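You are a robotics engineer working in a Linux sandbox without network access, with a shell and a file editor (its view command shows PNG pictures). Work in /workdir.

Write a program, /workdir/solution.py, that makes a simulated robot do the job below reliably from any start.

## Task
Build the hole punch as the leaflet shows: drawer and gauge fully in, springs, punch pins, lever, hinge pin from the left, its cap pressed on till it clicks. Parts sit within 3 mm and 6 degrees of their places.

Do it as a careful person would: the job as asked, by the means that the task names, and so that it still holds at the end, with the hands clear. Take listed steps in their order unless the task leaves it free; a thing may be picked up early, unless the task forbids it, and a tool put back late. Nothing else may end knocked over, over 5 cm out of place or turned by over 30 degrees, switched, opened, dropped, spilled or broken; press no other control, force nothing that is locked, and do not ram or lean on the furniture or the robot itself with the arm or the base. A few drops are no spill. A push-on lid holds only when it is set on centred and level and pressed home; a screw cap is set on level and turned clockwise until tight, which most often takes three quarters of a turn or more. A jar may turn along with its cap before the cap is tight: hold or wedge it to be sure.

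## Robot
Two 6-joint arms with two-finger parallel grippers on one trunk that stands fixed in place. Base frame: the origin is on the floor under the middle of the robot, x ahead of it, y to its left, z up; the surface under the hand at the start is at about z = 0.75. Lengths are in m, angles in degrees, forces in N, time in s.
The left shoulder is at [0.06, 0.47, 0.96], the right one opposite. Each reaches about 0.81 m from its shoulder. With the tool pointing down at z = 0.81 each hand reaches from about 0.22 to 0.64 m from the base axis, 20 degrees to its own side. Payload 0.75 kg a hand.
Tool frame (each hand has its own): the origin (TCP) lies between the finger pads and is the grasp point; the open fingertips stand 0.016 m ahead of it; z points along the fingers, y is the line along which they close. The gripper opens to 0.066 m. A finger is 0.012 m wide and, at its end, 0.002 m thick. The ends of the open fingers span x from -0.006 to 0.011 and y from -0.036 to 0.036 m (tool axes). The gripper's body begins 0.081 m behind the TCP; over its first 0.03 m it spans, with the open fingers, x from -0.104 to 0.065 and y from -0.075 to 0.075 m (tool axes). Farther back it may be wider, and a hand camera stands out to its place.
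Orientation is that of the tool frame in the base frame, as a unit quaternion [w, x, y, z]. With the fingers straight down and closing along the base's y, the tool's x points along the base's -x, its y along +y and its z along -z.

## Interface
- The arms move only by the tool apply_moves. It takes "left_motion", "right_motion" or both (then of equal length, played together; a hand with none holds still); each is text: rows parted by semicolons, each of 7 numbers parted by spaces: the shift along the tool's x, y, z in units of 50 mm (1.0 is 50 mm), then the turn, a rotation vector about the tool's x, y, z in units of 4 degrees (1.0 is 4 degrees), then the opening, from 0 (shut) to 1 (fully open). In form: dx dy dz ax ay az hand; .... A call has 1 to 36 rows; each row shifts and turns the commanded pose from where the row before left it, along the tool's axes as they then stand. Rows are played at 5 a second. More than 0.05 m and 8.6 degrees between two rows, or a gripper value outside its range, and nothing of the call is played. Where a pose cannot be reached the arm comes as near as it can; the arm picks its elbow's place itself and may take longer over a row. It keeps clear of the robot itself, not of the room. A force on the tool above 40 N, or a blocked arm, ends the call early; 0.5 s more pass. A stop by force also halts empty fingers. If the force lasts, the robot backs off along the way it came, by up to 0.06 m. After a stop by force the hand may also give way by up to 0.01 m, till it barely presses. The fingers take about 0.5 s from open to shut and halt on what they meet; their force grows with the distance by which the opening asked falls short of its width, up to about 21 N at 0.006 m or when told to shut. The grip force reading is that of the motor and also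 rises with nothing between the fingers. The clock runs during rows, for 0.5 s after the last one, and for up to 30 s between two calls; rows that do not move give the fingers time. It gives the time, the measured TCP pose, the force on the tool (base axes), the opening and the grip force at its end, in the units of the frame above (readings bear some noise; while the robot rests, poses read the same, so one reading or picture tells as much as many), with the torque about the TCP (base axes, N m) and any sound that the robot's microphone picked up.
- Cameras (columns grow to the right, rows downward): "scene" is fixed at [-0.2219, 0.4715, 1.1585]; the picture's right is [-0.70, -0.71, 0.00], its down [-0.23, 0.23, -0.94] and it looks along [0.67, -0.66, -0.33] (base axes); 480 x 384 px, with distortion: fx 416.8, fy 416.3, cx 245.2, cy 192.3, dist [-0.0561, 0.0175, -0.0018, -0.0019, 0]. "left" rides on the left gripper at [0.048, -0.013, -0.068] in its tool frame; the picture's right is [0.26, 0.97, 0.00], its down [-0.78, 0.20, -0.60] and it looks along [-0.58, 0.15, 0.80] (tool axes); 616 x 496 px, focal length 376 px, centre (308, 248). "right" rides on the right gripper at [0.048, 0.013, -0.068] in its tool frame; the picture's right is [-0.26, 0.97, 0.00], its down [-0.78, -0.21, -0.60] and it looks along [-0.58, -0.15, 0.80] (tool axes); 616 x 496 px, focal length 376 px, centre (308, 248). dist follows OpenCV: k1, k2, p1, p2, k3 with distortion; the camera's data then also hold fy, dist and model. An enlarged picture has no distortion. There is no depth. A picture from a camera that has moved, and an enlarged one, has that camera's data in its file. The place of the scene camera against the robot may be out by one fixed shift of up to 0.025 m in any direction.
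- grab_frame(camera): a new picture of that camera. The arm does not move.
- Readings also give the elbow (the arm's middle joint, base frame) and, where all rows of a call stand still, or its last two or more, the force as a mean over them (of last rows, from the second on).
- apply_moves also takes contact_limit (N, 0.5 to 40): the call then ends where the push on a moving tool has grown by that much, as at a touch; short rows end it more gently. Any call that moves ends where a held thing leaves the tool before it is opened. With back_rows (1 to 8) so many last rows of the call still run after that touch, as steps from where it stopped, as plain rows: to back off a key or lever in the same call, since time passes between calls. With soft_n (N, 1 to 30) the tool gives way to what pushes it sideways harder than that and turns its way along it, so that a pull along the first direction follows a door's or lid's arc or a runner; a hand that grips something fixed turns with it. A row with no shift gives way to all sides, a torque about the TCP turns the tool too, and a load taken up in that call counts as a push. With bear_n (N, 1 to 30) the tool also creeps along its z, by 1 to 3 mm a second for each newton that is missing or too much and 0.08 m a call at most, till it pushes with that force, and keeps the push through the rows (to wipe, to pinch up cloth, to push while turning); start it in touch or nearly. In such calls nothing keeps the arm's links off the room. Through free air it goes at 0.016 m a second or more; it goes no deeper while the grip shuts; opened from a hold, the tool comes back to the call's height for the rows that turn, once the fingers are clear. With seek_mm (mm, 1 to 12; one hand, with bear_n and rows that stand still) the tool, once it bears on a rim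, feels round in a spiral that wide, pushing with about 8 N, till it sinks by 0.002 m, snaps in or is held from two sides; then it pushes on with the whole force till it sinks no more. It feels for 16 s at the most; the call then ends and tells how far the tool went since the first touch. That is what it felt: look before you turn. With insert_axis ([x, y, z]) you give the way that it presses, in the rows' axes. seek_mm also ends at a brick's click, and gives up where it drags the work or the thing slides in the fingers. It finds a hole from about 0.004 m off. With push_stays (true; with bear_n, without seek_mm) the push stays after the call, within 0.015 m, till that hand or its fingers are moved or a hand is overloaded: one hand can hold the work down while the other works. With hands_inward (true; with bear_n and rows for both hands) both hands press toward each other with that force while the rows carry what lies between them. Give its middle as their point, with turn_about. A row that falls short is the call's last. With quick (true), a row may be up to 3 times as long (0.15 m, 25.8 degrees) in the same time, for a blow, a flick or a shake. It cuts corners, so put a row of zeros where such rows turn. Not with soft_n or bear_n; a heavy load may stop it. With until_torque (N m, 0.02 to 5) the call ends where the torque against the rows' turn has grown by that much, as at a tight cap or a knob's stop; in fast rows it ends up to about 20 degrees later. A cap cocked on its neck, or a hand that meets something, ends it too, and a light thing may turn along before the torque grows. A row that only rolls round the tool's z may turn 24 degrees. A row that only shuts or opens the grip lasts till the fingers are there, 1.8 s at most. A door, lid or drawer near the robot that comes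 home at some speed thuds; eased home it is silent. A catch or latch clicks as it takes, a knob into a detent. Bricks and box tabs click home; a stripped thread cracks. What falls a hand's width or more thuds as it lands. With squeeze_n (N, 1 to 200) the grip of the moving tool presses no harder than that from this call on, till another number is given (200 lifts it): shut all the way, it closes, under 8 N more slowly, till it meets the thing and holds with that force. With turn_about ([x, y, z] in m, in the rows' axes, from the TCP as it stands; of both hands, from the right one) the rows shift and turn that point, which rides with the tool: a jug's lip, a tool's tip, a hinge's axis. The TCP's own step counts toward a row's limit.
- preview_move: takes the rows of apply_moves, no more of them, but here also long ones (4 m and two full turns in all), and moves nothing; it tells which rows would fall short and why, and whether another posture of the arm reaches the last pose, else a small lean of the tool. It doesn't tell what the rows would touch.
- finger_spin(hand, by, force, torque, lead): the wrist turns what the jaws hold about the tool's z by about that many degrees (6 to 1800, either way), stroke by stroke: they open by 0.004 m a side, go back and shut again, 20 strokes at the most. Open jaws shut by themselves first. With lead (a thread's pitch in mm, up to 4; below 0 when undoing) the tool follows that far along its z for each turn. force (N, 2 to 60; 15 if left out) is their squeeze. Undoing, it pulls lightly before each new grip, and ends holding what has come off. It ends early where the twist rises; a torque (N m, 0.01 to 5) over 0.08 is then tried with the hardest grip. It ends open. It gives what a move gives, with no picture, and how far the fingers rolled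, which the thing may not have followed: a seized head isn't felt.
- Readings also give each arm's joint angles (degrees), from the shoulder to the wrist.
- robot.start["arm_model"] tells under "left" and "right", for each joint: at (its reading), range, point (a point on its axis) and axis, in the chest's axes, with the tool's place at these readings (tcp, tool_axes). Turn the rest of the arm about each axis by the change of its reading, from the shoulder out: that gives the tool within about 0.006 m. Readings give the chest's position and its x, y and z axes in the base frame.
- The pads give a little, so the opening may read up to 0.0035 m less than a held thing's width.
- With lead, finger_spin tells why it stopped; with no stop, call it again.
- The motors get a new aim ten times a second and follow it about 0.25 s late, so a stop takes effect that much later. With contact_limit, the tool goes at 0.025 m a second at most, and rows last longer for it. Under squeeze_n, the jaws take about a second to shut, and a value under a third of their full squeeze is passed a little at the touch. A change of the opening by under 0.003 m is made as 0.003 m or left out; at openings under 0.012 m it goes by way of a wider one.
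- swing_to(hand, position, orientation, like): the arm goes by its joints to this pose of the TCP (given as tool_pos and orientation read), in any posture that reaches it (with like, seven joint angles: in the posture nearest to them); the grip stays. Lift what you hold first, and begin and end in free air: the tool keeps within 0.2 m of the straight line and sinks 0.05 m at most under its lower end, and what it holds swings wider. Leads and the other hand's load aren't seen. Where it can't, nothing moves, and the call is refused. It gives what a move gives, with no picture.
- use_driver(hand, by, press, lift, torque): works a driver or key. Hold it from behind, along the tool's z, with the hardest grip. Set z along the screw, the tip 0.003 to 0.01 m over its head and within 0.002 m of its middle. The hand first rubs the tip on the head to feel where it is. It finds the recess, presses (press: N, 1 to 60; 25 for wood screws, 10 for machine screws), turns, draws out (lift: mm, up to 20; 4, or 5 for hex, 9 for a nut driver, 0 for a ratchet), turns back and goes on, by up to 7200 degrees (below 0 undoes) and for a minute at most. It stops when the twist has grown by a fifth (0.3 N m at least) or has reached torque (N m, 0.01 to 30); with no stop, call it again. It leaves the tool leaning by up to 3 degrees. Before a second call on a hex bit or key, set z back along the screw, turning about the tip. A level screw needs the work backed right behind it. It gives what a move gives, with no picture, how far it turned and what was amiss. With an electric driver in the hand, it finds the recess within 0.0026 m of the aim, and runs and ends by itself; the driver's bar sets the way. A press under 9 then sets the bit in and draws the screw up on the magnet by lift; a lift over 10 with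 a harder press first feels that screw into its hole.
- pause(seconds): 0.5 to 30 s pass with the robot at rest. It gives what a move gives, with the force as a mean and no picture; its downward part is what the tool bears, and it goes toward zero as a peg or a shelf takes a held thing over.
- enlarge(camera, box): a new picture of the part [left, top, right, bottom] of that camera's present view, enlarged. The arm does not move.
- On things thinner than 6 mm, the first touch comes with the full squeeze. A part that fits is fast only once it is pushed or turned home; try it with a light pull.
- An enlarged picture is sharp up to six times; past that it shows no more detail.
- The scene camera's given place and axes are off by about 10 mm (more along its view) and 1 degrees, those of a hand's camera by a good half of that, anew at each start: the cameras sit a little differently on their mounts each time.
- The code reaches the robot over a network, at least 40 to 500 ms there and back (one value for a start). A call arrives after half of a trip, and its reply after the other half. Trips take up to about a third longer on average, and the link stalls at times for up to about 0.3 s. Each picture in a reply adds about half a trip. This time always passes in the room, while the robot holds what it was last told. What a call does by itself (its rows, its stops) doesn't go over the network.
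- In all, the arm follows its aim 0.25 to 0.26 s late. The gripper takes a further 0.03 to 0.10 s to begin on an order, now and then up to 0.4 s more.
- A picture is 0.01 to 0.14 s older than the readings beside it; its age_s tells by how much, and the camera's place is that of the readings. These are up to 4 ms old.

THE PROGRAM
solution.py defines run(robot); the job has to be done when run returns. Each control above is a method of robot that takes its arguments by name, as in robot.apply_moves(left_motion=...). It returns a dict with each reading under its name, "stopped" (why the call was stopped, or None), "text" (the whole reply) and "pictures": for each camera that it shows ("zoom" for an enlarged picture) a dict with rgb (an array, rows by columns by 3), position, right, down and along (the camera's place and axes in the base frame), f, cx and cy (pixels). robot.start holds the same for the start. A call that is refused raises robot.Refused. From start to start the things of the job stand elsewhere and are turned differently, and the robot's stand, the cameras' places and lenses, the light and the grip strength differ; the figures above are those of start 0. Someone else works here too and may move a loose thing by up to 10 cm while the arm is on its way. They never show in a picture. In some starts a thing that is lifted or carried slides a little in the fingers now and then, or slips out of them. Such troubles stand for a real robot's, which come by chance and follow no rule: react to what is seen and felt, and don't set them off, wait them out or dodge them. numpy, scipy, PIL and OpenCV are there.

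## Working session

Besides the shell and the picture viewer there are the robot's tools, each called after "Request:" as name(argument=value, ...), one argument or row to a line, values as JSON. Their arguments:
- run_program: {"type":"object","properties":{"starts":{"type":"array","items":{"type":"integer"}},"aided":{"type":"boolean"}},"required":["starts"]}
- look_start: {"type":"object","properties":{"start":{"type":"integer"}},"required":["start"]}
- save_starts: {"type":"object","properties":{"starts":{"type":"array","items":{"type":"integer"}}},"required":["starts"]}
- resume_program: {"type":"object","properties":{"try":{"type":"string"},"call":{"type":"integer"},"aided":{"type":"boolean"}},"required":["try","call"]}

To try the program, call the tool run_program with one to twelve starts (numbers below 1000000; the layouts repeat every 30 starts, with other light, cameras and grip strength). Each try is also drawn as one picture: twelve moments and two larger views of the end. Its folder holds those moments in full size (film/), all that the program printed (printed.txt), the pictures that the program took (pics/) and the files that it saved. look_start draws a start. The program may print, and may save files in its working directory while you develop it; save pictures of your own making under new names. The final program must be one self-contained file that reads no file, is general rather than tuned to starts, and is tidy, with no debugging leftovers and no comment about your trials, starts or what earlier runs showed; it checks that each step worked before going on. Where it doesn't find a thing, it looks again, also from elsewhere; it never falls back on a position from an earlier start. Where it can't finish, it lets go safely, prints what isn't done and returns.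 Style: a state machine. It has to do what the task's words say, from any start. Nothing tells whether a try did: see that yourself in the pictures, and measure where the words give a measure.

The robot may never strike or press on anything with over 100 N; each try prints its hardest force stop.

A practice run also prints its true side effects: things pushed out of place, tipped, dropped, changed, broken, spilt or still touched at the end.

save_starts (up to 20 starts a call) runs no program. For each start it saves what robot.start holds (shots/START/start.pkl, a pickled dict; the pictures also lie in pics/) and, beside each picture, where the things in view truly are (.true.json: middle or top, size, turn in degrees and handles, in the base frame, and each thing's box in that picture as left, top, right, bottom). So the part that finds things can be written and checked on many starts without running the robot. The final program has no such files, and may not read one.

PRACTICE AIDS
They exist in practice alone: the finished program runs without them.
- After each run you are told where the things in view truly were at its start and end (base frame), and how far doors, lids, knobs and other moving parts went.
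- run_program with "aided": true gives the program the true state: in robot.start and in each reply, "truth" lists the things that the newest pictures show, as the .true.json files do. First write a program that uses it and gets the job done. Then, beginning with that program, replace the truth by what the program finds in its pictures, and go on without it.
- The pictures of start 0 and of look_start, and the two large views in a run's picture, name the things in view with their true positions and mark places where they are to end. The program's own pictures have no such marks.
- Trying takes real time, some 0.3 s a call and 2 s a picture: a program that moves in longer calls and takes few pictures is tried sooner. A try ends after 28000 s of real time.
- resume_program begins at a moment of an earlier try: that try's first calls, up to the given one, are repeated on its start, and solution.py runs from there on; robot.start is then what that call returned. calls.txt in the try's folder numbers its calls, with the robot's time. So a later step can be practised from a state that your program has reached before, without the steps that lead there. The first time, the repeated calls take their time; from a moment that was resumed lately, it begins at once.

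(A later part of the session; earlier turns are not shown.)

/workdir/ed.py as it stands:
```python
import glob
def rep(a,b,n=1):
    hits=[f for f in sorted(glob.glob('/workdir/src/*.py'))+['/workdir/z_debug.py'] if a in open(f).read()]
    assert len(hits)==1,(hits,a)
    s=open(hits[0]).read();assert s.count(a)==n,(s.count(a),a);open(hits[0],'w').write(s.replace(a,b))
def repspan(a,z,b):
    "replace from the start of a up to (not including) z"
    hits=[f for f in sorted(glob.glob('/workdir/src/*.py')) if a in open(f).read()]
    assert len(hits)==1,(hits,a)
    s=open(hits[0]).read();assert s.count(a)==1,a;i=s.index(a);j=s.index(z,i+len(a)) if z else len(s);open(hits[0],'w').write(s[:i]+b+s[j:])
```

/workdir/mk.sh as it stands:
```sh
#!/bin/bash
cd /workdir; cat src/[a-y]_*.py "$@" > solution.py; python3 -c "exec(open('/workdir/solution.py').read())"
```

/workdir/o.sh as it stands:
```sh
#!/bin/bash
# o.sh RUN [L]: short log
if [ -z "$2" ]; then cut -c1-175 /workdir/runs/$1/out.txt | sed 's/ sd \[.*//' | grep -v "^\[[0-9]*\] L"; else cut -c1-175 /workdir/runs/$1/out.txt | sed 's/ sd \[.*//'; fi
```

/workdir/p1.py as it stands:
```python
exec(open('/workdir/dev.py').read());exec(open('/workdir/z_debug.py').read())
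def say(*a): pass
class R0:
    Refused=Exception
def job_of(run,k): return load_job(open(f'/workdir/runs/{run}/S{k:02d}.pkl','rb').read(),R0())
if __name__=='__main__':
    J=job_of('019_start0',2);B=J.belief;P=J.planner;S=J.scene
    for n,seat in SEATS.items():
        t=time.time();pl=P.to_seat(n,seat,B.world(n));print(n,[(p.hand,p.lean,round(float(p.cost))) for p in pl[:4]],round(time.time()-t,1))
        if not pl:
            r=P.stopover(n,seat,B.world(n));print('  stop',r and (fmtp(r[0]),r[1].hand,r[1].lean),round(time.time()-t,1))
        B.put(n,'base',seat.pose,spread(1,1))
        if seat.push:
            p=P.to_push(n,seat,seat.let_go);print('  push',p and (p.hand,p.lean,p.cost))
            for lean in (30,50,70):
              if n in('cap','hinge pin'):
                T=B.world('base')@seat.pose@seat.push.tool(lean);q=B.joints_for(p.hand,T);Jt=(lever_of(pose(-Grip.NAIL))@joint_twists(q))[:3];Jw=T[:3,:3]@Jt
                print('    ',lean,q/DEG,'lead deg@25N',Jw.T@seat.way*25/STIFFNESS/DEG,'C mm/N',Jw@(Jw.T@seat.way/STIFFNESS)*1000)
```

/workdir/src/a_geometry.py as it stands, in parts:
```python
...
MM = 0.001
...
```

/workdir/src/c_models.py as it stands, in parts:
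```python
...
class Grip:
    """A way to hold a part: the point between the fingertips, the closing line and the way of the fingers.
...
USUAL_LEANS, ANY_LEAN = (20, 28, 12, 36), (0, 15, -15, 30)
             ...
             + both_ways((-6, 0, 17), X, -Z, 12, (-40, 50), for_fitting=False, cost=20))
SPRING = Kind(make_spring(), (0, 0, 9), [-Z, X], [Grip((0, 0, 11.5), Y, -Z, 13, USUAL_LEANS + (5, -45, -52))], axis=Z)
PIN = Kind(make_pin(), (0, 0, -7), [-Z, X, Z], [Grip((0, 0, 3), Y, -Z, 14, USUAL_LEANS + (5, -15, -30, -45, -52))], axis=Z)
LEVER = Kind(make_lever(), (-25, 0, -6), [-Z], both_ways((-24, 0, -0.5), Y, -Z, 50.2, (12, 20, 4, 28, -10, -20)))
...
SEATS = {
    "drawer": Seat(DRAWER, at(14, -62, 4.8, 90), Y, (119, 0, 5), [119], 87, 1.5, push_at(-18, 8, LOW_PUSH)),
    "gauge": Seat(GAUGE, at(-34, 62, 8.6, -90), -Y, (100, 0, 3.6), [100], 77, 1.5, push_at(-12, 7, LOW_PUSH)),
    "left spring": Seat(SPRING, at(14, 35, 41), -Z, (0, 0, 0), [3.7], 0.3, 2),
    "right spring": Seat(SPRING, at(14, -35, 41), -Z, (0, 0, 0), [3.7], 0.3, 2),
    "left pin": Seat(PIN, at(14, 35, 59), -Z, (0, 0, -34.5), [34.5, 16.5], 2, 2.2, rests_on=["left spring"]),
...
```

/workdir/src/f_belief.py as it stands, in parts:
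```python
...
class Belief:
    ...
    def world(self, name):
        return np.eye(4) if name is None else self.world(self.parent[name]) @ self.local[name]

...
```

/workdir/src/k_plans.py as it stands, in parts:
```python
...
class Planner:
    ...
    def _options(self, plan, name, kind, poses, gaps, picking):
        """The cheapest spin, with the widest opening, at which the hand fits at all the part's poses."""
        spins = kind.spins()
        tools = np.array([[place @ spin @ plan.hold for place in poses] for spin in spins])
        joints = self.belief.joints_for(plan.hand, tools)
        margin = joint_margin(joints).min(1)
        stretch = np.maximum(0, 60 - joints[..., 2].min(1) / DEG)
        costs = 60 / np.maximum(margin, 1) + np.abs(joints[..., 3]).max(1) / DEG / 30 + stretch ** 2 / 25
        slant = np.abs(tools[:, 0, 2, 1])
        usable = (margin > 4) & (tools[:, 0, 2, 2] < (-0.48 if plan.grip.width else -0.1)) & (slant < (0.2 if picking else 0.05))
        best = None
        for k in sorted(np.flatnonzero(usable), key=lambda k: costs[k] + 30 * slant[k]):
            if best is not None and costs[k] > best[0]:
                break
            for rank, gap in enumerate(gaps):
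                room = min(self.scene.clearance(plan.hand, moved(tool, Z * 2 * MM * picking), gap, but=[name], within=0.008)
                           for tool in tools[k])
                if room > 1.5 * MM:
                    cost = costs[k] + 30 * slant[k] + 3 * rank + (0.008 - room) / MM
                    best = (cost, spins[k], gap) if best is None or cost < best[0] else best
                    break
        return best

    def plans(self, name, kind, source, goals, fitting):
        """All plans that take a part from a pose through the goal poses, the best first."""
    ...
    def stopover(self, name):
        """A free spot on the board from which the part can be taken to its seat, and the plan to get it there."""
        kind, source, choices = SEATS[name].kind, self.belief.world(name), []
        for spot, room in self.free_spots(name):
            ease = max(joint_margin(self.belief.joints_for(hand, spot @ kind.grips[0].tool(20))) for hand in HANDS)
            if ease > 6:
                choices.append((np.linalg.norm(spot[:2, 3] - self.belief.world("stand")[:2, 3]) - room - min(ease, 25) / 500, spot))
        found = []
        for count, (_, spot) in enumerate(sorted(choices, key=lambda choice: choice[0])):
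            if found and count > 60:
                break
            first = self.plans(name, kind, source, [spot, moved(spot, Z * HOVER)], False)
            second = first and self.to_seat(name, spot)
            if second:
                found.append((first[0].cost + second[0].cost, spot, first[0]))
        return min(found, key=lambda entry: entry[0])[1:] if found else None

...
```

View /workdir/pics/a.png

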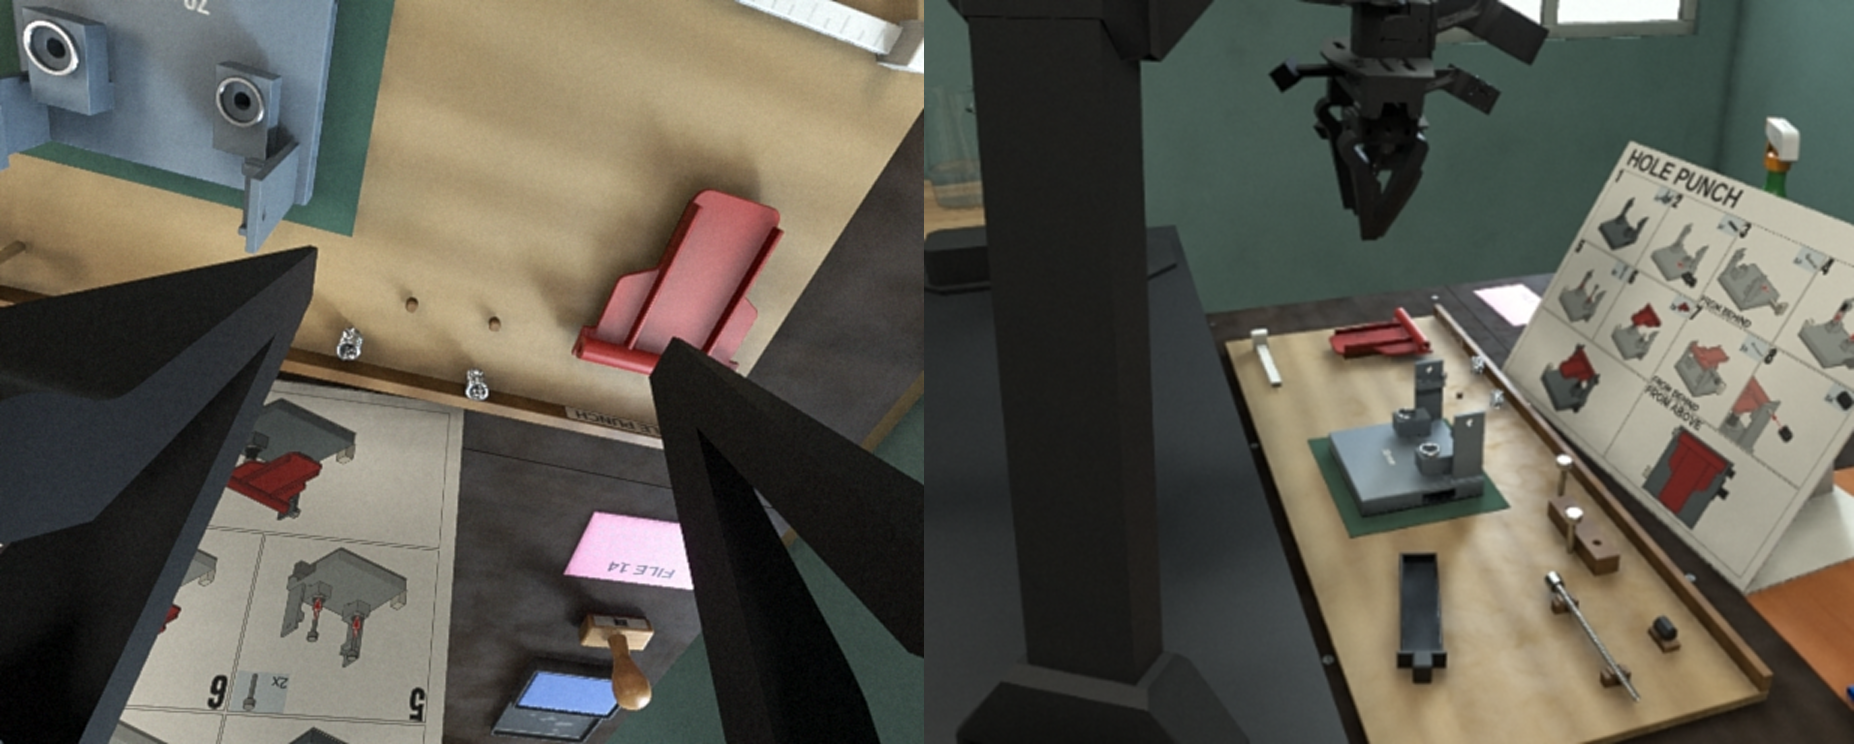

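```bash
cd /workdir; python3 - <<'P'
from ed import *
rep("[Grip((0, 0, 11.5), Y, -Z, 13, USUAL_LEANS + (5, -45, -52))], axis=Z)","\n              [Grip((0, 0, 11.5), Y, -Z, 13, USUAL_LEANS + (5, -45, -52)), Grip((-2.5, 0, 12.5), Y, -Z, 13, USUAL_LEANS, cost=8)], axis=Z)")
rep("[-Z, X], \n","[-Z, X],\n")
rep("""                if room > 1.5 * MM:
                    cost = costs[k] + 30 * slant[k] + 3 * rank + (0.008 - room) / MM
""","""                if room > 0.3 * MM:
                    cost = costs[k] + 30 * slant[k] + 3 * rank + (0.008 - room) / MM + 25 * (room < 1.5 * MM)
""")
rep("""        kind, source, choices = SEATS[name].kind, self.belief.world(name), []
""","""        kind, source, choices = SEATS[name].kind, self.belief.world(name), []
        if not self.plans(name, kind, source, [source], False):
            return None
""")
rep("            if found and count > 60:","            if count > (60 if found else 400):")
P
python3 p4.py 23 6; ./mk.sh z_debug.py
```

```text
23 [0.33 0.  ] ddr:r12 15 Pr32 6 | gga:l20 18 Pl32 7 | lsp:l20 22 | rsp:l20 16 | lpi:r20 8 | rpi:r20 9 | lle:l12 7 | hpi:(via r0 11)l20 16 Pl80 9 | cca:r20 8 Pr80 12 10s
6 [ 0.38 -0.1 ] ddr:r20 9 Pr32 5 | gga:l20 13 Pl32 5 | lsp:l28 18 | rsp:l36 33 | lpi:r20 8 | rpi:r20 8 | lle:(via l12 5)r12 8 | hpi:(via r20 11)l20 22 Pl80 7 | cca:r20 8 Pr80 11 13s
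```

Request:
run_program(
  starts=[0,5,18,23],
)

```text
start 0: the program ran to its end; ended at 1184 s after 554 calls; force stops 0; side effects: none; picture: runs/036_start0/film.png
truly, at the start (base frame, m): chip drawer middle [0.339, -0.333, 0.771], turned 48.0 degrees; paper gauge middle [0.293, 0.213, 0.773], turned -90.0 degrees; return spring middle [0.492, 0.041, 0.771], turned 38.0 degrees; punch pin middle [0.492, -0.103, 0.783], turned -168.0 degrees; return spring middle [0.48, 0.125, 0.771], turned -90.0 degrees; punch pin middle [0.508, -0.177, 0.783], turned -115.0 degrees; punch lever middle [0.429, 0.225, 0.779], turned -90.0 degrees; hinge pin middle [0.434, -0.316, 0.774], turned 0.0 degrees; pin cap middle [0.49, -0.328, 0.774], turned -157.0 degrees; punch base middle [0.375, -0.05, 0.806], turned -90.0 degrees; punch parts board middle [0.395, -0.05, 0.765], turned -90.0 degrees; punch leaflet middle [0.663, -0.062, 0.883], turned -88.0 degrees; index card middle [0.66, 0.32, 0.751], turned -87.0 degrees
truly, at the end (base frame, m): chip drawer middle [0.39, -0.063, 0.775], turned -90.0 degrees; paper gauge middle [0.341, -0.032, 0.782], turned -90.0 degrees; return spring middle [0.39, -0.085, 0.812], turned 5.0 degrees; punch pin middle [0.39, -0.015, 0.808], turned 166.0 degrees; return spring middle [0.389, -0.016, 0.812], turned -72.0 degrees; punch pin middle [0.389, -0.086, 0.808], turned -25.0 degrees; punch lever middle [0.375, -0.051, 0.838], turned -91.0 degrees; hinge pin middle [0.42, -0.051, 0.84], turned -1.0 degrees; punch base middle [0.376, -0.051, 0.806], turned -90.0 degrees; index card middle [0.66, 0.32, 0.751], turned -87.0 degrees; punch parts board middle [0.395, -0.05, 0.765], turned -90.0 degrees
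truly, parts that move: stationery drawer slides from 0 (shut) to 270 (open) mm: 0 at the start, 0 to 0 on the way, 0 at the end; white-clipped folder cover turns from 0 (shut) to 182 (open) degrees: -0 at the start, -0 to -0 on the way, -0 at the end; manila folder cover turns from 0 (shut) to 182 (open) degrees: -0 at the start, -0 to -0 on the way, -0 at the end; navy folder cover turns from 0 (shut) to 182 (open) degrees: -0 at the start, -0 to -0 on the way, -0 at the end
Trouble in pick: the robot stopped: stopped in row 11 (left hand): the held thing left the tool; the commanded pose is now the measured one
Trouble in pick: the robot stopped: stopped in row 9 (left hand): the held thing left the tool; the commanded pose is now the measured one
The hole punch is built.

start 5: the program ran to its end; ended at 825 s after 292 calls; force stops 0; side effects: none; picture: runs/036_start5/film.png
truly, at the start (base frame, m): chip drawer middle [0.291, -0.4, 0.771], turned -141.0 degrees; paper gauge middle [0.277, 0.187, 0.773], turned 93.0 degrees; return spring middle [0.469, -0.037, 0.771], turned 99.0 degrees; punch pin middle [0.439, -0.222, 0.783], turned 53.0 degrees; return spring middle [0.436, 0.05, 0.771], turned -23.0 degrees; punch pin middle [0.437, -0.325, 0.783], turned -90.0 degrees; punch lever middle [0.379, 0.125, 0.779], turned -90.0 degrees; hinge pin middle [0.384, -0.416, 0.774], turned 0.0 degrees; pin cap middle [0.44, -0.428, 0.774], turned -157.0 degrees; punch base middle [0.325, -0.15, 0.806], turned -90.0 degrees; punch parts board middle [0.345, -0.15, 0.765], turned -90.0 degrees; punch leaflet middle [0.603, -0.13, 0.883], turned -90.0 degrees; index card middle [0.61, 0.22, 0.751], turned -87.0 degrees
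truly, at the end (base frame, m): chip drawer middle [0.34, -0.163, 0.775], turned -89.0 degrees; paper gauge middle [0.291, -0.133, 0.782], turned -89.0 degrees; return spring middle [0.469, -0.037, 0.771], turned 99.0 degrees; punch pin middle [0.439, -0.222, 0.783], turned 53.0 degrees; return spring middle [0.342, -0.117, 0.813], turned -101.0 degrees; punch pin middle [0.437, -0.325, 0.783], turned -90.0 degrees; punch lever middle [0.379, 0.125, 0.779], turned -90.0 degrees; hinge pin middle [0.384, -0.416, 0.774], turned 0.0 degrees; pin cap middle [0.44, -0.428, 0.774], turned -157.0 degrees; punch base middle [0.325, -0.151, 0.806], turned -89.0 degrees; punch parts board middle [0.345, -0.15, 0.765], turned -90.0 degrees; punch leaflet middle [0.603, -0.13, 0.883], turned -90.0 degrees; index card middle [0.61, 0.22, 0.751], turned -87.0 degrees
truly, parts that move: white-clipped folder cover turns from 0 (shut) to 182 (open) degrees: -0 at the start, -0 to -0 on the way, -0 at the end
Trouble in insert: the right hand was stopped on its way: stopped in row 5 (right hand): the held thing left the tool; the commanded pose is now the measured one
Trouble in check: the left spring is not on the base
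Trouble in relay: there is no way to take the left spring
Trouble in locate: the left spring is nowhere to be seen
Not done: left spring, right spring, left pin, right pin, lever, hinge pin, cap

start 18: the program ran to its end; ended at 891 s after 511 calls; force stops 0; side effects: none; picture: runs/036_start18/film.png
truly, at the start (base frame, m): chip drawer middle [0.361, -0.147, 0.771], turned 79.0 degrees; paper gauge middle [0.371, 0.407, 0.771], turned -62.0 degrees; return spring middle [0.559, 0.168, 0.771], turned -90.0 degrees; punch pin middle [0.532, -0.02, 0.783], turned 156.0 degrees; return spring middle [0.561, 0.224, 0.771], turned -123.0 degrees; punch pin middle [0.517, -0.118, 0.777], turned 133.0 degrees; punch lever middle [0.479, 0.325, 0.779], turned -90.0 degrees; hinge pin middle [0.484, -0.216, 0.774], turned 0.0 degrees; pin cap middle [0.54, -0.228, 0.774], turned -157.0 degrees; punch base middle [0.425, 0.05, 0.806], turned -90.0 degrees; punch parts board middle [0.445, 0.05, 0.765], turned -90.0 degrees; stationery drawer middle [0.414, 0.1, 0.637], slid to 0.0 (shut 0.0, open 0.27); punch leaflet middle [0.704, 0.062, 0.883], turned -88.0 degrees
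truly, at the end (base frame, m): paper gauge middle [0.392, 0.067, 0.782], turned -91.0 degrees; return spring middle [0.439, 0.013, 0.812], turned -99.0 degrees; punch pin middle [0.441, 0.084, 0.808], turned 157.0 degrees; return spring middle [0.44, 0.083, 0.812], turned -115.0 degrees; punch pin middle [0.44, 0.013, 0.808], turned 146.0 degrees; punch lever middle [0.426, 0.048, 0.838], turned -91.0 degrees; hinge pin middle [0.47, 0.049, 0.84], turned 0.0 degrees; punch base middle [0.426, 0.049, 0.806], turned -91.0 degrees
truly, parts that move: stationery drawer slides from 0 (shut) to 270 (open) mm: 0 at the start, 0 to 0 on the way, 0 at the end; white-clipped folder cover turns from 0 (shut) to 182 (open) degrees: -0 at the start, -0 to -0 on the way, -0 at the end; navy folder cover turns from 0 (shut) to 182 (open) degrees: -0 at the start, -0 to -0 on the way, -0 at the end; manila folder cover turns from 0 (shut) to 182 (open) degrees: -0 at the start, -0 to -0 on the way, -0 at the end
The hole punch is built.

start 23: the program ran to its end; ended at 314 s after 147 calls; force stops 0; side effects: none; picture: runs/036_start23/film.png
truly, at the start (base frame, m): chip drawer middle [0.275, -0.199, 0.771], turned -107.0 degrees; paper gauge middle [0.243, 0.263, 0.773], turned -90.0 degrees; return spring middle [0.461, 0.095, 0.771], turned -10.0 degrees; punch pin middle [0.45, -0.084, 0.783], turned -25.0 degrees; return spring middle [0.47, 0.175, 0.771], turned 134.0 degrees; punch pin middle [0.421, -0.16, 0.783], turned 89.0 degrees; punch lever middle [0.379, 0.275, 0.779], turned -90.0 degrees; hinge pin middle [0.385, -0.266, 0.774], turned 0.0 degrees; pin cap middle [0.44, -0.278, 0.774], turned -157.0 degrees; punch base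 middle [0.325, 0.0, 0.806], turned -90.0 degrees; punch parts board middle [0.345, 0.0, 0.765], turned -90.0 degrees; punch leaflet middle [0.614, -0.024, 0.883], turned -85.0 degrees; index card middle [0.61, 0.37, 0.751], turned -87.0 degrees
truly, at the end (base frame, m): chip drawer middle [0.338, -0.014, 0.775], turned -88.0 degrees; paper gauge middle [0.287, 0.1, 0.779], turned -89.0 degrees; return spring middle [0.461, 0.095, 0.771], turned -10.0 degrees; punch pin middle [0.45, -0.084, 0.783], turned -25.0 degrees; return spring middle [0.47, 0.175, 0.771], turned 135.0 degrees; punch pin middle [0.421, -0.16, 0.783], turned 89.0 degrees; punch lever middle [0.379, 0.275, 0.779], turned -90.0 degrees; hinge pin middle [0.385, -0.266, 0.774], turned 0.0 degrees; pin cap middle [0.44, -0.278, 0.774], turned -157.0 degrees; punch base middle [0.323, -0.001, 0.806], turned -88.0 degrees; punch parts board middle [0.345, 0.0, 0.765], turned -90.0 degrees; index card middle [0.61, 0.37, 0.751], turned -87.0 degrees
Trouble in insert: the base is not where it was
Trouble in check: row 4 steps farther than a row can; nothing moved
Trouble in recover: row 1 steps farther than a row can; nothing moved
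Trouble in recover: row 1 steps farther than a row can; nothing moved
Trouble in recover: row 1 steps farther than a row can; nothing moved
Not done: gauge, left spring, right spring, left pin, right pin, lever, hinge pin, cap
```

```bash
cd /workdir; ls -l --time-style=full-iso runs/036_*/{L001.pkl,out.txt} | awk '{print $7,$9}'; ./o.sh 036_start0 | grep -v "   F . slide\|   P . slide\|watch\|find " | cut -c1-150 | sed 's/ F \[.*\] base/ base/' | tail -n +1 | grep -v "P . look\|F . look" | head -190
```

```text
17:59:25.762317576 runs/036_start0/L001.pkl
18:27:48.381564981 runs/036_start0/out.txt
17:59:23.468469945 runs/036_start18/L001.pkl
18:23:27.245575005 runs/036_start18/out.txt
17:59:24.280656356 runs/036_start23/L001.pkl
18:05:52.046436138 runs/036_start23/out.txt
17:59:28.284690220 runs/036_start5/L001.pkl
18:16:02.677271505 runs/036_start5/out.txt
[0] ==== S01 survey None None cpu 0 t None
[11] fingers right True [ 0.85  5.05 -7.1  -0.03  0.36 -0.15]
[12] board right True
[30] fingers left True [-1.59  2.03  3.99  0.04  0.24  0.29]
[31] board left True
[40] ==== S02 choose None None cpu 68 t 118.8
[40] ==== S03 pick drawer ('right', 20) cpu 68 t 118.8
[51] picked drawer right 20 gap 29.7 slip [-0.56  0.09 -0.89  0.34 -0.35  0.04]
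[51] ==== S04 insert drawer ('right', 20) cpu 69 t 142.3
[67]    F r peck 114.5 short 117.4 aside [1.3 0.3] rot [-0.1  0.1  0. ] F [-8.4 -8.9  4.5]
[68]    F r peck 114.5 short 116.8 aside [0.8 0.1] rot [-0.1  0.2  0. ] F [-6.9 -7.5  4. ]
[69]    F r peck 114.5 short 115.5 aside [-0.3 -0.2] rot [-0.1  0.1  0.2] F [-6.5 -5.9  1.6]
[76] ==== S05 check drawer ('right', 20) cpu 72 t 196.5
[82] examine drawer True [87.26  3.24  1.79]
[82] check drawer push [87.26  3.24  1.79] [-87.02  -0.59  -2.61] [ 0.4  -1.74  0.14] base [0.19 0.13 0.26] [-0.08  0.02 -0.11]
[82] ==== S06 push drawer ('right', 20) cpu 73 t 205.5
[93] pushed drawer right 32 1.4 base [-0.03  0.37  0.25] [-0.07  0.01  0.36]
[94] ==== S07 check drawer ('right', 20) cpu 74 t 231.4
[104] examine drawer True [-0.02  0.29  0.31]
[104] check drawer choose [-0.02  0.29  0.31] [ 0.07 -0.19  0.32] [-0.04 -0.31 -0.01] base [0.16 0.3  0.25] [-0.09  0.    0.03]
[104] ==== S08 choose drawer ('right', 20) cpu 75 t 254.7
[104] ==== S09 pick gauge ('left', 20) cpu 75 t 254.7
[114] STOPPED stopped in row 11 (left hand): the held thing left the tool; the commanded pose is now the measured one
[114] TEXT stopped in row 11 (left hand): the held thing left the tool; the commanded pose is now the measured one
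[115] PRINT Trouble in pick: the robot stopped: stopped in row 11 (left hand): the held thing left the tool; the commanded pose is now the measured on
[115] ==== S10 recover gauge ('left', 20) cpu 76 t 281.0
[122] ==== S11 choose gauge ('left', 20) cpu 76 t 307.0
[122] ==== S12 locate gauge ('left', 20) cpu 76 t 307.0
[128] ==== S13 choose gauge ('left', 20) cpu 81 t 318.3
[128] ==== S14 pick gauge ('left', 20) cpu 81 t 318.3
[138] STOPPED stopped in row 9 (left hand): the held thing left the tool; the commanded pose is now the measured one
[138] TEXT stopped in row 9 (left hand): the held thing left the tool; the commanded pose is now the measured one
[139] PRINT Trouble in pick: the robot stopped: stopped in row 9 (left hand): the held thing left the tool; the commanded pose is now the measured one
[139] ==== S15 recover gauge ('left', 20) cpu 81 t 344.9
[146] ==== S16 choose gauge ('left', 20) cpu 82 t 372.0
[146] ==== S17 locate gauge ('left', 20) cpu 82 t 372.0
[152] ==== S18 choose gauge ('left', 20) cpu 87 t 385.8
[152] ==== S19 pick gauge ('left', 20) cpu 87 t 385.8
[164] picked gauge left 20 gap 10.2 slip [ 0.72  0.46 -1.91  0.06 -0.01 -0.17]
[164] ==== S20 insert gauge ('left', 20) cpu 88 t 415.2
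[165] TEXT right hand out of reach, approached as far as the arm can: row 19 (row 19: the arm would meet the robot's body; short by 0.009 m and 1.0 de
[172]    F l peck 95.5 short 96.9 aside [ 0.2 -0.4] rot [0.  0.2 0.1] F [-6.1  7.2  2.5]
[179] ==== S21 check gauge ('left', 20) cpu 89 t 445.7
[189] examine gauge True [83.56  6.55  3.12]
[189] check gauge push [83.56  6.55  3.12] [-83.2   -0.47  -5.87] [ 0.25 -3.09  0.26] base [-0.02 -0.2   0.42] [-0.05  0.01  0.3 ]
[189] ==== S22 push gauge ('left', 20) cpu 93 t 468.4
[201] pushed gauge left 32 0.7 base [-0.18  0.03  0.4 ] [-0.06  0.02  0.5 ]
[202] ==== S23 check gauge ('left', 20) cpu 93 t 500.8
[211] examine gauge True [-0.02  0.52  1.53]
[211] check gauge choose [-0.02  0.52  1.53] [ 0.01 -0.32  0.14] [ 1.53  0.07 -0.03] base [-0.05 -0.16  0.4 ] [-0.03  0.02  0.36]
[211] ==== S24 choose gauge ('left', 20) cpu 95 t 518.3
[211] ==== S25 pick left spring ('left', 20) cpu 95 t 518.3
[223] picked left spring left 20 gap 11.4 slip [ 1.85  0.53 -0.62  1.1  -0.08 -0.21]
[223] ==== S26 insert left spring ('left', 20) cpu 96 t 545.3
[234]    F l peck 0.3 short 0.4 aside [ 0.3 -0.9] rot [ 0.1 -0.   0.1] F [0.  0.5 3.9]
[238] ==== S27 check left spring ('left', 20) cpu 99 t 574.6
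[242] examine left spring True [-0.53  1.    0.7 ]
[242] check left spring choose [-0.53  1.    0.7 ] [-0.61  0.66 -0.53] [-0.23 -0.66 -0.16] base [-0.19 -0.08  0.4 ] [-0.02  0.03  0.31]
[242] ==== S28 choose left spring ('left', 20) cpu 100 t 574.6
[242] ==== S29 pick right spring ('left', 28) cpu 100 t 574.6
[254] picked right spring left 28 gap 12.0 slip [ 0.47  0.18 -0.25  0.31 -1.02  0.13]
[254] ==== S30 insert right spring ('left', 28) cpu 101 t 600.5
[266]    F l peck 0.3 short 0.2 aside [ 0.  -0.9] rot [-0.  -0.1  0. ] F [-3.5  7.4  1.7]
[270] ==== S31 check right spring ('left', 28) cpu 103 t 637.3
[275] examine right spring True [0.59 1.08 1.75]
[275] check right spring choose [0.59 1.08 1.75] [-0.57  1.22  0.6 ] [  0.82   1.64 -59.22] base [-0.24  0.04  0.41] [-0.04  0.04  0.23]
[275] ==== S32 choose right spring ('left', 28) cpu 104 t 641.4
[275] ==== S33 pick left pin ('right', 20) cpu 105 t 641.4
[288] picked left pin right 20 gap 12.6 slip [-0.37 -0.08 -0.49  0.17 -2.66 -0.68]
[288] ==== S34 insert left pin ('right', 20) cpu 105 t 671.4
[299]    F r peck 30.0 short 30.4 aside [-0.2  0.3] rot [0. 0. 0.] F [1.3 1.5 3. ]
[308]    F r peck 12.0 short 16.0 aside [ 0.  -0.3] rot [ 0.1 -0.1  0.5] F [-3.4 -4.9  6.9]
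[309]    F r peck 12.0 short 13.4 aside [ 0.4 -0.5] rot [ 0.  -0.5 -0.1] F [2.  1.7 3.4]
[316] ==== S35 check left pin ('right', 20) cpu 110 t 720.2
[320] examine left pin True [0.59 0.69 1.58]
[320] check left pin choose [0.59 0.69 1.58] [-0.45  0.02  0.58] [-1.08  1.22 45.1 ] base [-0.25 -0.18  0.46] [-0.    0.05  0.34]
[320] ==== S36 choose left pin ('right', 20) cpu 111 t 720.2
[320] ==== S37 pick right pin ('right', 20) cpu 111 t 720.2
[333] picked right pin right 20 gap 12.9 slip [ 0.49 -0.02 -0.45 -0.   -1.43 -0.31]
[333] ==== S38 insert right pin ('right', 20) cpu 112 t 747.6
[345]    F r peck 30.0 short 30.4 aside [ 0.5 -1.7] rot [ 0.1  0.  -0.1] F [0.3 0.5 2.9]
[351]    F r peck 12.0 short 12.7 aside [ 0.1 -0.8] rot [ 0.1 -0.1  0. ] F [1.2 1.9 3.2]
[358] ==== S39 check right pin ('right', 20) cpu 116 t 791.2
[362] examine right pin True [0.2  0.67 1.1 ]
[362] check right pin choose [0.2  0.67 1.1 ] [-0.31 -0.34  0.2 ] [ -0.75   1.11 119.77] base [-0.2  -0.05  0.44] [-0.02  0.07  0.34]
[362] ==== S40 choose right pin ('right', 20) cpu 117 t 791.2
[362] ==== S41 pick lever ('left', 28) cpu 117 t 791.2
[373] picked lever left 28 gap 49.5 slip [-1.34 -0.04 -0.04  0.12 -0.36 -0.16]
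[373] ==== S42 insert lever ('left', 28) cpu 117 t 817.1
[387]    F l peck 15.3 short 13.0 aside [-0.  -0.4] rot [-0.  -0.   0.1] F [ 3.3 -6.1  1.3]
[390]    F l peck 1.0 short 0.1 aside [ 0.4 -0.3] rot [-0.  -0.1 -0.1] F [0.6 1.  2.3]
[394] ==== S43 check lever ('left', 28) cpu 120 t 851.8
[398] examine lever True [-0.47  0.53  0.45]
[398] check lever choose [-0.47  0.53  0.45] [ 0.51  0.07 -0.12] [-0.01 -0.45  0.02] base [-0.32 -0.24  0.44] [0.   0.09 0.2 ]
[398] ==== S44 choose lever ('left', 28) cpu 121 t 851.8
[398] ==== S45 relay hinge pin None cpu 121 t 851.8
[398] stopover hinge pin ('[-84.99 124.03   6.02] [-0.88  1.53 60.  ]', 'right', 20)
[410] picked hinge pin right 20 gap 11.1 slip [-0.15  0.03 -0.35 -0.58 -0.16  0.64]
[418] ==== S46 choose hinge pin ('right', 20) cpu 129 t 920.4
[418] ==== S47 pick hinge pin ('left', 20) cpu 129 t 920.4
[432] picked hinge pin left 20 gap 11.1 slip [-0.37  0.03 -0.58 -0.08  0.39 -0.12]
[432] ==== S48 insert hinge pin ('left', 20) cpu 129 t 952.7
[445]    F l peck 120.0 short 121.9 aside [ 0.8 -0.9] rot [ 0.1  0.1 -0.1] F [-8.7  7.8  0.7]
[448]    F l peck 115.5 short 116.4 aside [ 0.6 -1.4] rot [ 0.2  0.2 -0.2] F [-6.8  6.9  1. ]
[454]    F l peck 12.0 short 11.9 aside [ 1.  -0.9] rot [-0.   0.4 -0.2] F [-9.3 10.8  0.4]
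[461] ==== S49 check hinge pin ('left', 20) cpu 133 t 1013.3
[466] examine hinge pin True [0.98 0.62 0.38]
[466] check hinge pin choose [0.98 0.62 0.38] [-0.98  0.39 -0.4 ] [10.63 -0.1  -0.37] base [ 0.38 -0.19  0.42] [-0.    0.12 -0.2 ]
[466] ==== S50 choose hinge pin ('left', 20) cpu 134 t 1021.1
[466] ==== S51 pick cap ('right', 20) cpu 134 t 1021.1
[477] picked cap right 20 gap 11.4 slip [ 0.18 -0.01  1.17 -0.29 -0.18 -0.17]
[477] ==== S52 insert cap ('right', 20) cpu 135 t 1043.6
[490] pushed hinge pin left 80 -0.4 base [ 0.29 -0.06  0.42] [ 0.    0.13 -0.47]
[493]    F r peck 7.5 short 8.2 aside [ 0.4 -0.8] rot [-0.2 -0.   0.1] F [-7.3 -6.7  0.9]
[499] ==== S53 check cap ('right', 20) cpu 137 t 1086.7
[507] examine cap True [1.17 1.19 0.72]
[507] check cap press [1.17 1.19 0.72] [-1.17 -0.36 -0.92] [ 0.59 -0.71  0.13] base [ 0.61 -0.34  0.44] [ 0.02  0.12 -0.41]
[507] ==== S54 press cap ('right', 20) cpu 138 t 1099.1
[512] pushed hinge pin left 80 -0.3 base [ 0.67 -0.29  0.44] [ 0.02  0.12 -0.4 ]
[517] pushed cap right 80 -0.0 base [ 0.93 -0.62  0.43] [ 0.02  0.12 -0.37]
[517]    force left 2
[517]    force right 2
[520]    force left 4
[520]    force right 4
[523]    force left 6
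[523]    force right 6
[526]    force left 8
[526]    force right 8
[529]    force left 10
[529]    force right 10
[532]    force left 12
[532]    force right 12
[533] TEXT heard: snap
[533]    force left 0
[533]    force right 0
[536] ==== S55 check cap ('right', 20) cpu 140 t 1148.4
[544] examine cap True [0.03 0.41 0.49]
[544] check cap choose [0.03 0.41 0.49] [-0.03  0.24 -0.16] [ 0.72 -0.08 -0.48] base [ 0.63 -0.37  0.43] [ 0.01  0.14 -0.23]
[544] ==== S56 choose cap ('right', 20) cpu 141 t 1164.3
[544] ==== S57 check drawer ('right', 20) cpu 141 t 1164.3
[546] examine drawer True [-0.15  0.15  1.81]
[546] check drawer choose [-0.15  0.15  1.81] [0.37 0.   0.66] [ 0.7  -1.67 -0.02] base [ 0.56 -0.34  0.44] [ 0.01  0.15 -0.28]
[546] ==== S58 choose drawer ('right', 20) cpu 141 t 1164.3
[546] ==== S59 check gauge ('right', 20) cpu 141 t 1164.3
[551] examine gauge True [0.14 0.33 1.22]
[551] check gauge choose [0.14 0.33 1.22] [-0.14 -0.46 -0.12] [-1.22 -0.01 -0.05] base [ 0.6  -0.41  0.43] [ 0.01  0.15 -0.32]
[551] ==== S60 choose gauge ('right', 20) cpu 142 t 1170.7
[551] ==== S61 finish None ('right', 20) cpu 142 t 1170.7
[554] PRINT The hole punch is built.
[554] END cpu 142 t 1183.4
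```

View /workdir/runs/036_start0/film.png

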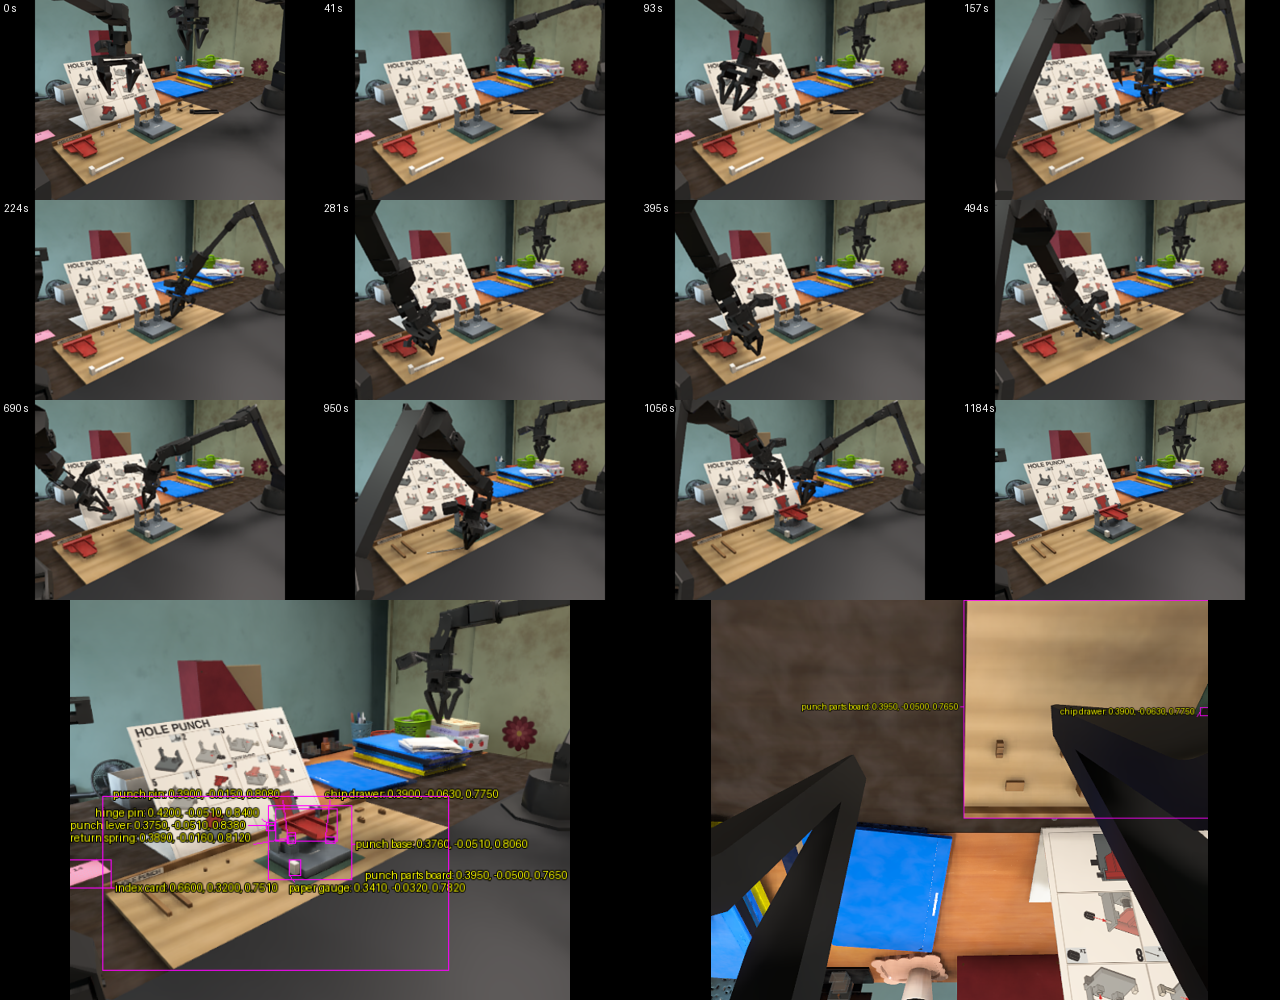

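```bash
cd /workdir; ./o.sh 036_start0 L | sed -n '/S09/,/S10/p;/S14/,/S15/p;/S19/,/S20/p' | cut -c1-150; grep -E "^(10[5-9]|11[0-5]|15[3-9]|16[0-4]) " runs/036_start0/track.txt | cut -c1-170; grep -E "^ *(11[0-4]|16[0-3])[ .:]" runs/036_start0/calls.txt | cut -c1-200;  ./o.sh 036_start23 L | sed -n '/pick gauge/,$p' | cut -c1-170
```

```text
[104] ==== S09 pick gauge ('left', 20) cpu 75 t 254.7
[106] L41 left z1.0 board:0.89/219(1.4,0.1d) base:0.78/449(0.5,0.1d) gauge:0.79/44(0.4,0.0d)
[107] L42 left z1.0 board:0.89/226(0.1,0.0d) base:0.78/457(0.1,0.0d) gauge:0.80/46(0.3,0.0d)
[109] L43 left z1.0 board:0.88/217(0.2,0.1d) base:0.75/386(0.3,0.0d) gauge:0.86/87(0.6,0.2d)
[114] STOPPED stopped in row 11 (left hand): the held thing left the tool; the commanded pose is now the measured one
[114] TEXT stopped in row 11 (left hand): the held thing left the tool; the commanded pose is now the measured one
[115] PRINT Trouble in pick: the robot stopped: stopped in row 11 (left hand): the held thing left the tool; the commanded pose is now the measured on
[115] ==== S10 recover gauge ('left', 20) cpu 76 t 281.0
[128] ==== S14 pick gauge ('left', 20) cpu 81 t 318.3
[130] L48 left z1.0 board:0.92/186(0.7,0.1d) base:0.76/403(1.0,0.0d) gauge:0.91/45(1.0,0.1d)
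[131] L49 left z1.0 board:0.91/196(0.1,0.0d) base:0.77/404(0.2,0.0d) gauge:0.93/45(0.2,0.1d)
[133] L50 left z1.0 board:0.91/189(0.3,0.1d) base:0.75/349(0.1,0.0d) gauge:0.90/89(0.8,0.2d)
[138] STOPPED stopped in row 9 (left hand): the held thing left the tool; the commanded pose is now the measured one
[138] TEXT stopped in row 9 (left hand): the held thing left the tool; the commanded pose is now the measured one
[139] PRINT Trouble in pick: the robot stopped: stopped in row 9 (left hand): the held thing left the tool; the commanded pose is now the measured one
[139] ==== S15 recover gauge ('left', 20) cpu 81 t 344.9
[152] ==== S19 pick gauge ('left', 20) cpu 87 t 385.8
[154] L55 left z1.0 board:0.90/197(0.7,0.1d) base:0.77/403(0.6,0.0d) gauge:0.76/45(0.4,0.1d)
[155] L56 left z1.0 board:0.90/202(0.1,0.0d) base:0.75/409(0.2,0.0d) gauge:0.75/46(0.1,0.0d)
[157] L57 left z1.0 board:0.89/187(0.3,0.1d) base:0.74/362(0.1,0.0d) gauge:0.79/57(0.1,0.0d)
[164] L58 left z1.0 board:0.93/86(0.2,0.0d) base:0.76/84(0.2,0.0d) gauge:0.76/131(0.8,0.3d)
[164] picked gauge left 20 gap 10.2 slip [ 0.72  0.46 -1.91  0.06 -0.01 -0.17]
[164] ==== S20 insert gauge ('left', 20) cpu 88 t 415.2
105 l 30 [-40  12 129 -35  30  76] res [ 0.23  0.3   0.06 -0.69 -0.14  0.61] mm [ 0.48  0.51 -1.63] F [ 3.3 -2.2 -1.5]
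108 l 8 [-40  16 129 -39  26  81] res [ 0.04 -0.02 -0.12 -0.07  0.25  0.26] mm [ 0.06 -0.45  0.58] F [ 0.5 -1.8 -1.3]
110 l 7 [-40  16 129 -39  26  81] res [-0.05 -0.13  0.07  0.35  0.14 -0.19] mm [-0.79  0.46  0.32] F [-1.8  2.2 -1.6]
111 l 9 [-40  19 129 -42  24  84] res [ 0.03  0.1  -0.1   0.25 -0.06 -0.22] mm [ 0.71  0.18 -0.42] F [-0.1  2.3 -0.5]
112 l 10 [-40  19 129 -43  23  85] res [-0.03  0.03 -0.06 -0.38 -0.3   0.26] mm [ 1.17 -0.89  0.23] F [ 1.7 -1.6  0.9]
113 l 5 [-40  19 129 -43  23  85] res [-0.04  0.02 -0.04 -0.39 -0.31  0.26] mm [ 1.07 -0.89  0.23] F [ 1.9 -0.8  0.9]
115 l 12 [-40  14 129 -36  28  76] res [-0.03 -0.01 -0.08  0.4   0.27 -0.36] mm [-0.5  0.2  0.1] F [-3.8  4.5  0.2]
153 l 20 [-40  13 127 -34  30  80] res [ 0.07 -0.02  0.2   0.17 -0.17 -0.3 ] mm [-0.1   1.36 -0.81] F [ 3.9 -3.8 -3.5]
156 l 8 [-40  16 128 -38  27  85] res [ 0.24 -0.13 -0.2   0.49  0.09 -0.28] mm [2.41 0.58 1.33] F [ 2.   0.2 -1.4]
158 l 7 [-41  17 128 -39  26  86] res [-0.35 -0.2   0.15  0.15 -0.33 -0.42] mm [-0.9  -1.02  0.7 ] F [-0.5  0.2 -0.6]
159 l 9 [-40  20 128 -42  25  90] res [-0.19  0.12 -0.09  0.44  0.47 -0.35] mm [-2.31 -0.36 -0.66] F [-1.   2.5 -0.9]
160 l 7 [-40  19 128 -43  24  90] res [-0.01 -0.2   0.12  0.04  0.04  0.11] mm [-0.44  0.24  0.78] F [ 0.2 -0.8 -2.6]
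161 l 10 [-40  19 128 -42  24  90] res [-0.04 -0.15  0.02  0.3  -0.02 -0.3 ] mm [0.12 0.05 0.71] F [ 0.8  0.6 -0.2]
162 l 5 [-40  19 128 -42  25  89] res [-0.07 -0.18 -0.04  0.84  0.21 -0.79] mm [-0.38  0.35  0.81] F [-1.9  1.5  0. ]
163 l 11 [-40  14 128 -36  29  82] res [ 0.03 -0.02  0.1   0.29 -0.23 -0.52] mm [ 0.44  0.88 -0.41] F [-0.4  0.7 -1.7]
110 269.1 s apply_moves
111 271.8 s apply_moves
112 274.7 s apply_moves
113 276.7 s apply_moves
114 280.0 s apply_moves
160 406.6 s apply_moves
161 410.2 s apply_moves
162 412.2 s apply_moves
163 415.2 s apply_moves
[102] ==== S09 pick gauge ('left', 12) cpu 44 t 222.9
[104] L42 left z1.0 board:0.86/251(1.8,0.2d) base:0.74/369(0.2,0.0d) gauge:0.98/97(1.1,0.2d)
[105] L43 left z1.0 board:0.89/243(0.1,0.0d) base:0.73/366(0.1,0.0d) gauge:0.98/98(0.5,0.2d)
[107] L44 left z1.0 board:0.91/170(0.2,0.0d) base:0.75/263(0.3,0.1d) gauge:0.97/117(0.5,0.1d)
[113] L45 left z1.0 board:0.90/83(0.6,0.1d) base:0.56/98(0.2,0.1d) gauge:0.91/144(0.8,0.4d)
[113] picked gauge left 12 gap 10.0 slip [ 1.34  0.44 -0.81 -0.29 -0.53  0.11]
[113] ==== S10 insert gauge ('left', 12) cpu 45 t 243.8
[114] watch right True [-294.73  106.35   95.12]
[115] L46 right z1.0 board:0.07/490!(0.0,0.0d) base:0.23/362!(0.0,0.0d)
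[115] PRINT Trouble in insert: the base is not where it was
[115] ==== S11 recover gauge ('left', 12) cpu 46 t 251.3
[119] L47 right z1.0 board:0.91/402(1.1,0.3d) base:0.78/409(0.1,0.1d)
[120] ==== S12 choose gauge ('left', 12) cpu 47 t 272.7
[120] ==== S13 insert gauge ('left', 12) cpu 47 t 272.7
[121] TEXT right hand out of reach, approached as far as the arm can: row 23 (row 23: the arm would meet the robot's body; short by 0.004 m and 0.0 degrees)
[122] watch right False [-295.83  107.96   96.38]
[124] L48 left z1.0 board:0.76/191(1.0,0.1d) base:0.67/114(0.2,0.1d) gauge:0.84/141(0.5,0.5d)
[125] L49 left z2.3 board:0.85/44(0.2,0.1d) base:0.65/40(0.1,0.1d) gauge:0.73/87(0.8,0.2d)
[125]    F l look short 109.3 aside [-0.1 -0. ] rot [-0.   0.5  0.1] F [-1.1 -0.7 -0.3] base [0.02 0.22] 0.0
[126]    F l slide 105.0 short 104.1 aside [1.4 0.2] rot [-0.1 -0.1  0.1] F [ 2.3 -4.5 -1.3]
[127] L50 left z2.3 board:0.83/63(0.1,0.0d) base:0.67/34(0.1,0.0d) gauge:0.76/86(0.4,0.3d)
[127]    F l look short 104.0 aside [ 1.4 -0.4] rot [0.1 0.  0.1] F [ 2.3 -4.5 -1.3] base [-0.02  0.3 ] 0.1
[128]    F l peck 95.5 short 96.9 aside [-0.8 -0.3] rot [-0.1 -0.1 -0.1] F [-2.7  6.9  1.3]
[129] L51 left z2.3 board:0.84/89(0.1,0.0d) base:0.75/32(0.5,0.1d) gauge:0.80/79(0.3,0.2d)
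[129]    F l look short 96.6 aside [-0.6 -0.2] rot [-0.   0.1 -0.1] F [-2.7  6.9  1.3] base [-0.21  0.73] -0.0
[130]    F l slide 77.0 short 81.9 aside [ 0.2 -2.5] rot [ 0.1  0.5 -0.3] F [ 0.1  0.1 -1.8]
[131] L52 left z2.3 board:0.81/106(0.4,0.0d) base:0.65/31(0.5,0.3d) gauge:0.80/66(0.2,0.3d)
[131]    F l look short 82.1 aside [ 0.8 -2.5] rot [ 0.3  0.6 -0.1] F [ 0.1  0.1 -1.8] base [-0.62  0.6 ] 0.3
[132]    F l slide 76.0 short 78.9 aside [-0.3 -2.4] rot [ 0.1  0.2 -0.1] F [ 1.  -1.1 -3.6]
[133] L53 left z2.3 board:0.83/81(0.1,0.0d) base:0.61/31(0.9,0.7d) gauge:0.84/65(0.1,0.3d)
[133]    F l look short 80.0 aside [ 0.6 -2.4] rot [0.4 0.4 0.5] F [ 1.  -1.1 -3.6] base [-1.17 -0.03] 0.9
[134]    F l slide 75.0 short 78.6 aside [-0.3 -2.4] rot [0.1 0.5 0. ] F [ 1.2 -0.4 -3. ]
[135] L54 left z2.3 board:0.85/72(0.2,0.0d) base:0.49/33(0.9,0.4d) gauge:0.87/63(0.1,0.3d)
[135]    F l look short 79.4 aside [ 0.5 -2.4] rot [0.3 0.5 0.4] F [ 1.2 -0.4 -3. ] base [-1.56 -0.71] 1.3
[137] ==== S14 check gauge ('left', 12) cpu 49 t 303.6
[138] L55 left z1.0 board:0.86/327(0.6,0.1d) base:0.66/318(0.6,0.1d) gauge:0.90/115(2.1,1.1d)
[139] L56 left z1.0 board:0.86/334(0.1,0.0d) base:0.67/316(0.1,0.1d) gauge:0.92/119(0.3,1.1d)
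[140] L57 right z1.0 board:0.18/490!(0.0,0.0d) base:0.18/302!(0.0,0.0d) gauge:0.08/107!(0.0,0.0d)
[141] L58 right z3.6 board:0.03/355!(0.0,0.0d) base:0.02/204!(0.0,0.0d) gauge:0.04/388!(0.0,0.0d)
[141] REFUSED apply_moves row 4 steps farther than a row can; nothing moved
[141] PRINT Trouble in check: row 4 steps farther than a row can; nothing moved
[141] ==== S15 recover gauge ('left', 12) cpu 52 t 303.6
[143] REFUSED apply_moves row 1 steps farther than a row can; nothing moved
[143] PRINT Trouble in recover: row 1 steps farther than a row can; nothing moved
[143] ==== S16 recover gauge ('left', 12) cpu 52 t 313.9
[143] REFUSED apply_moves row 1 steps farther than a row can; nothing moved
[143] PRINT Trouble in recover: row 1 steps farther than a row can; nothing moved
[143] ==== S17 recover gauge ('left', 12) cpu 52 t 313.9
[143] REFUSED apply_moves row 1 steps farther than a row can; nothing moved
[143] PRINT Trouble in recover: row 1 steps farther than a row can; nothing moved
[143] DEV STOP
[143] PRINT Not done: gauge, left spring, right spring, left pin, right pin, lever, hinge pin, cap
[143] END cpu 52 t 313.9
```

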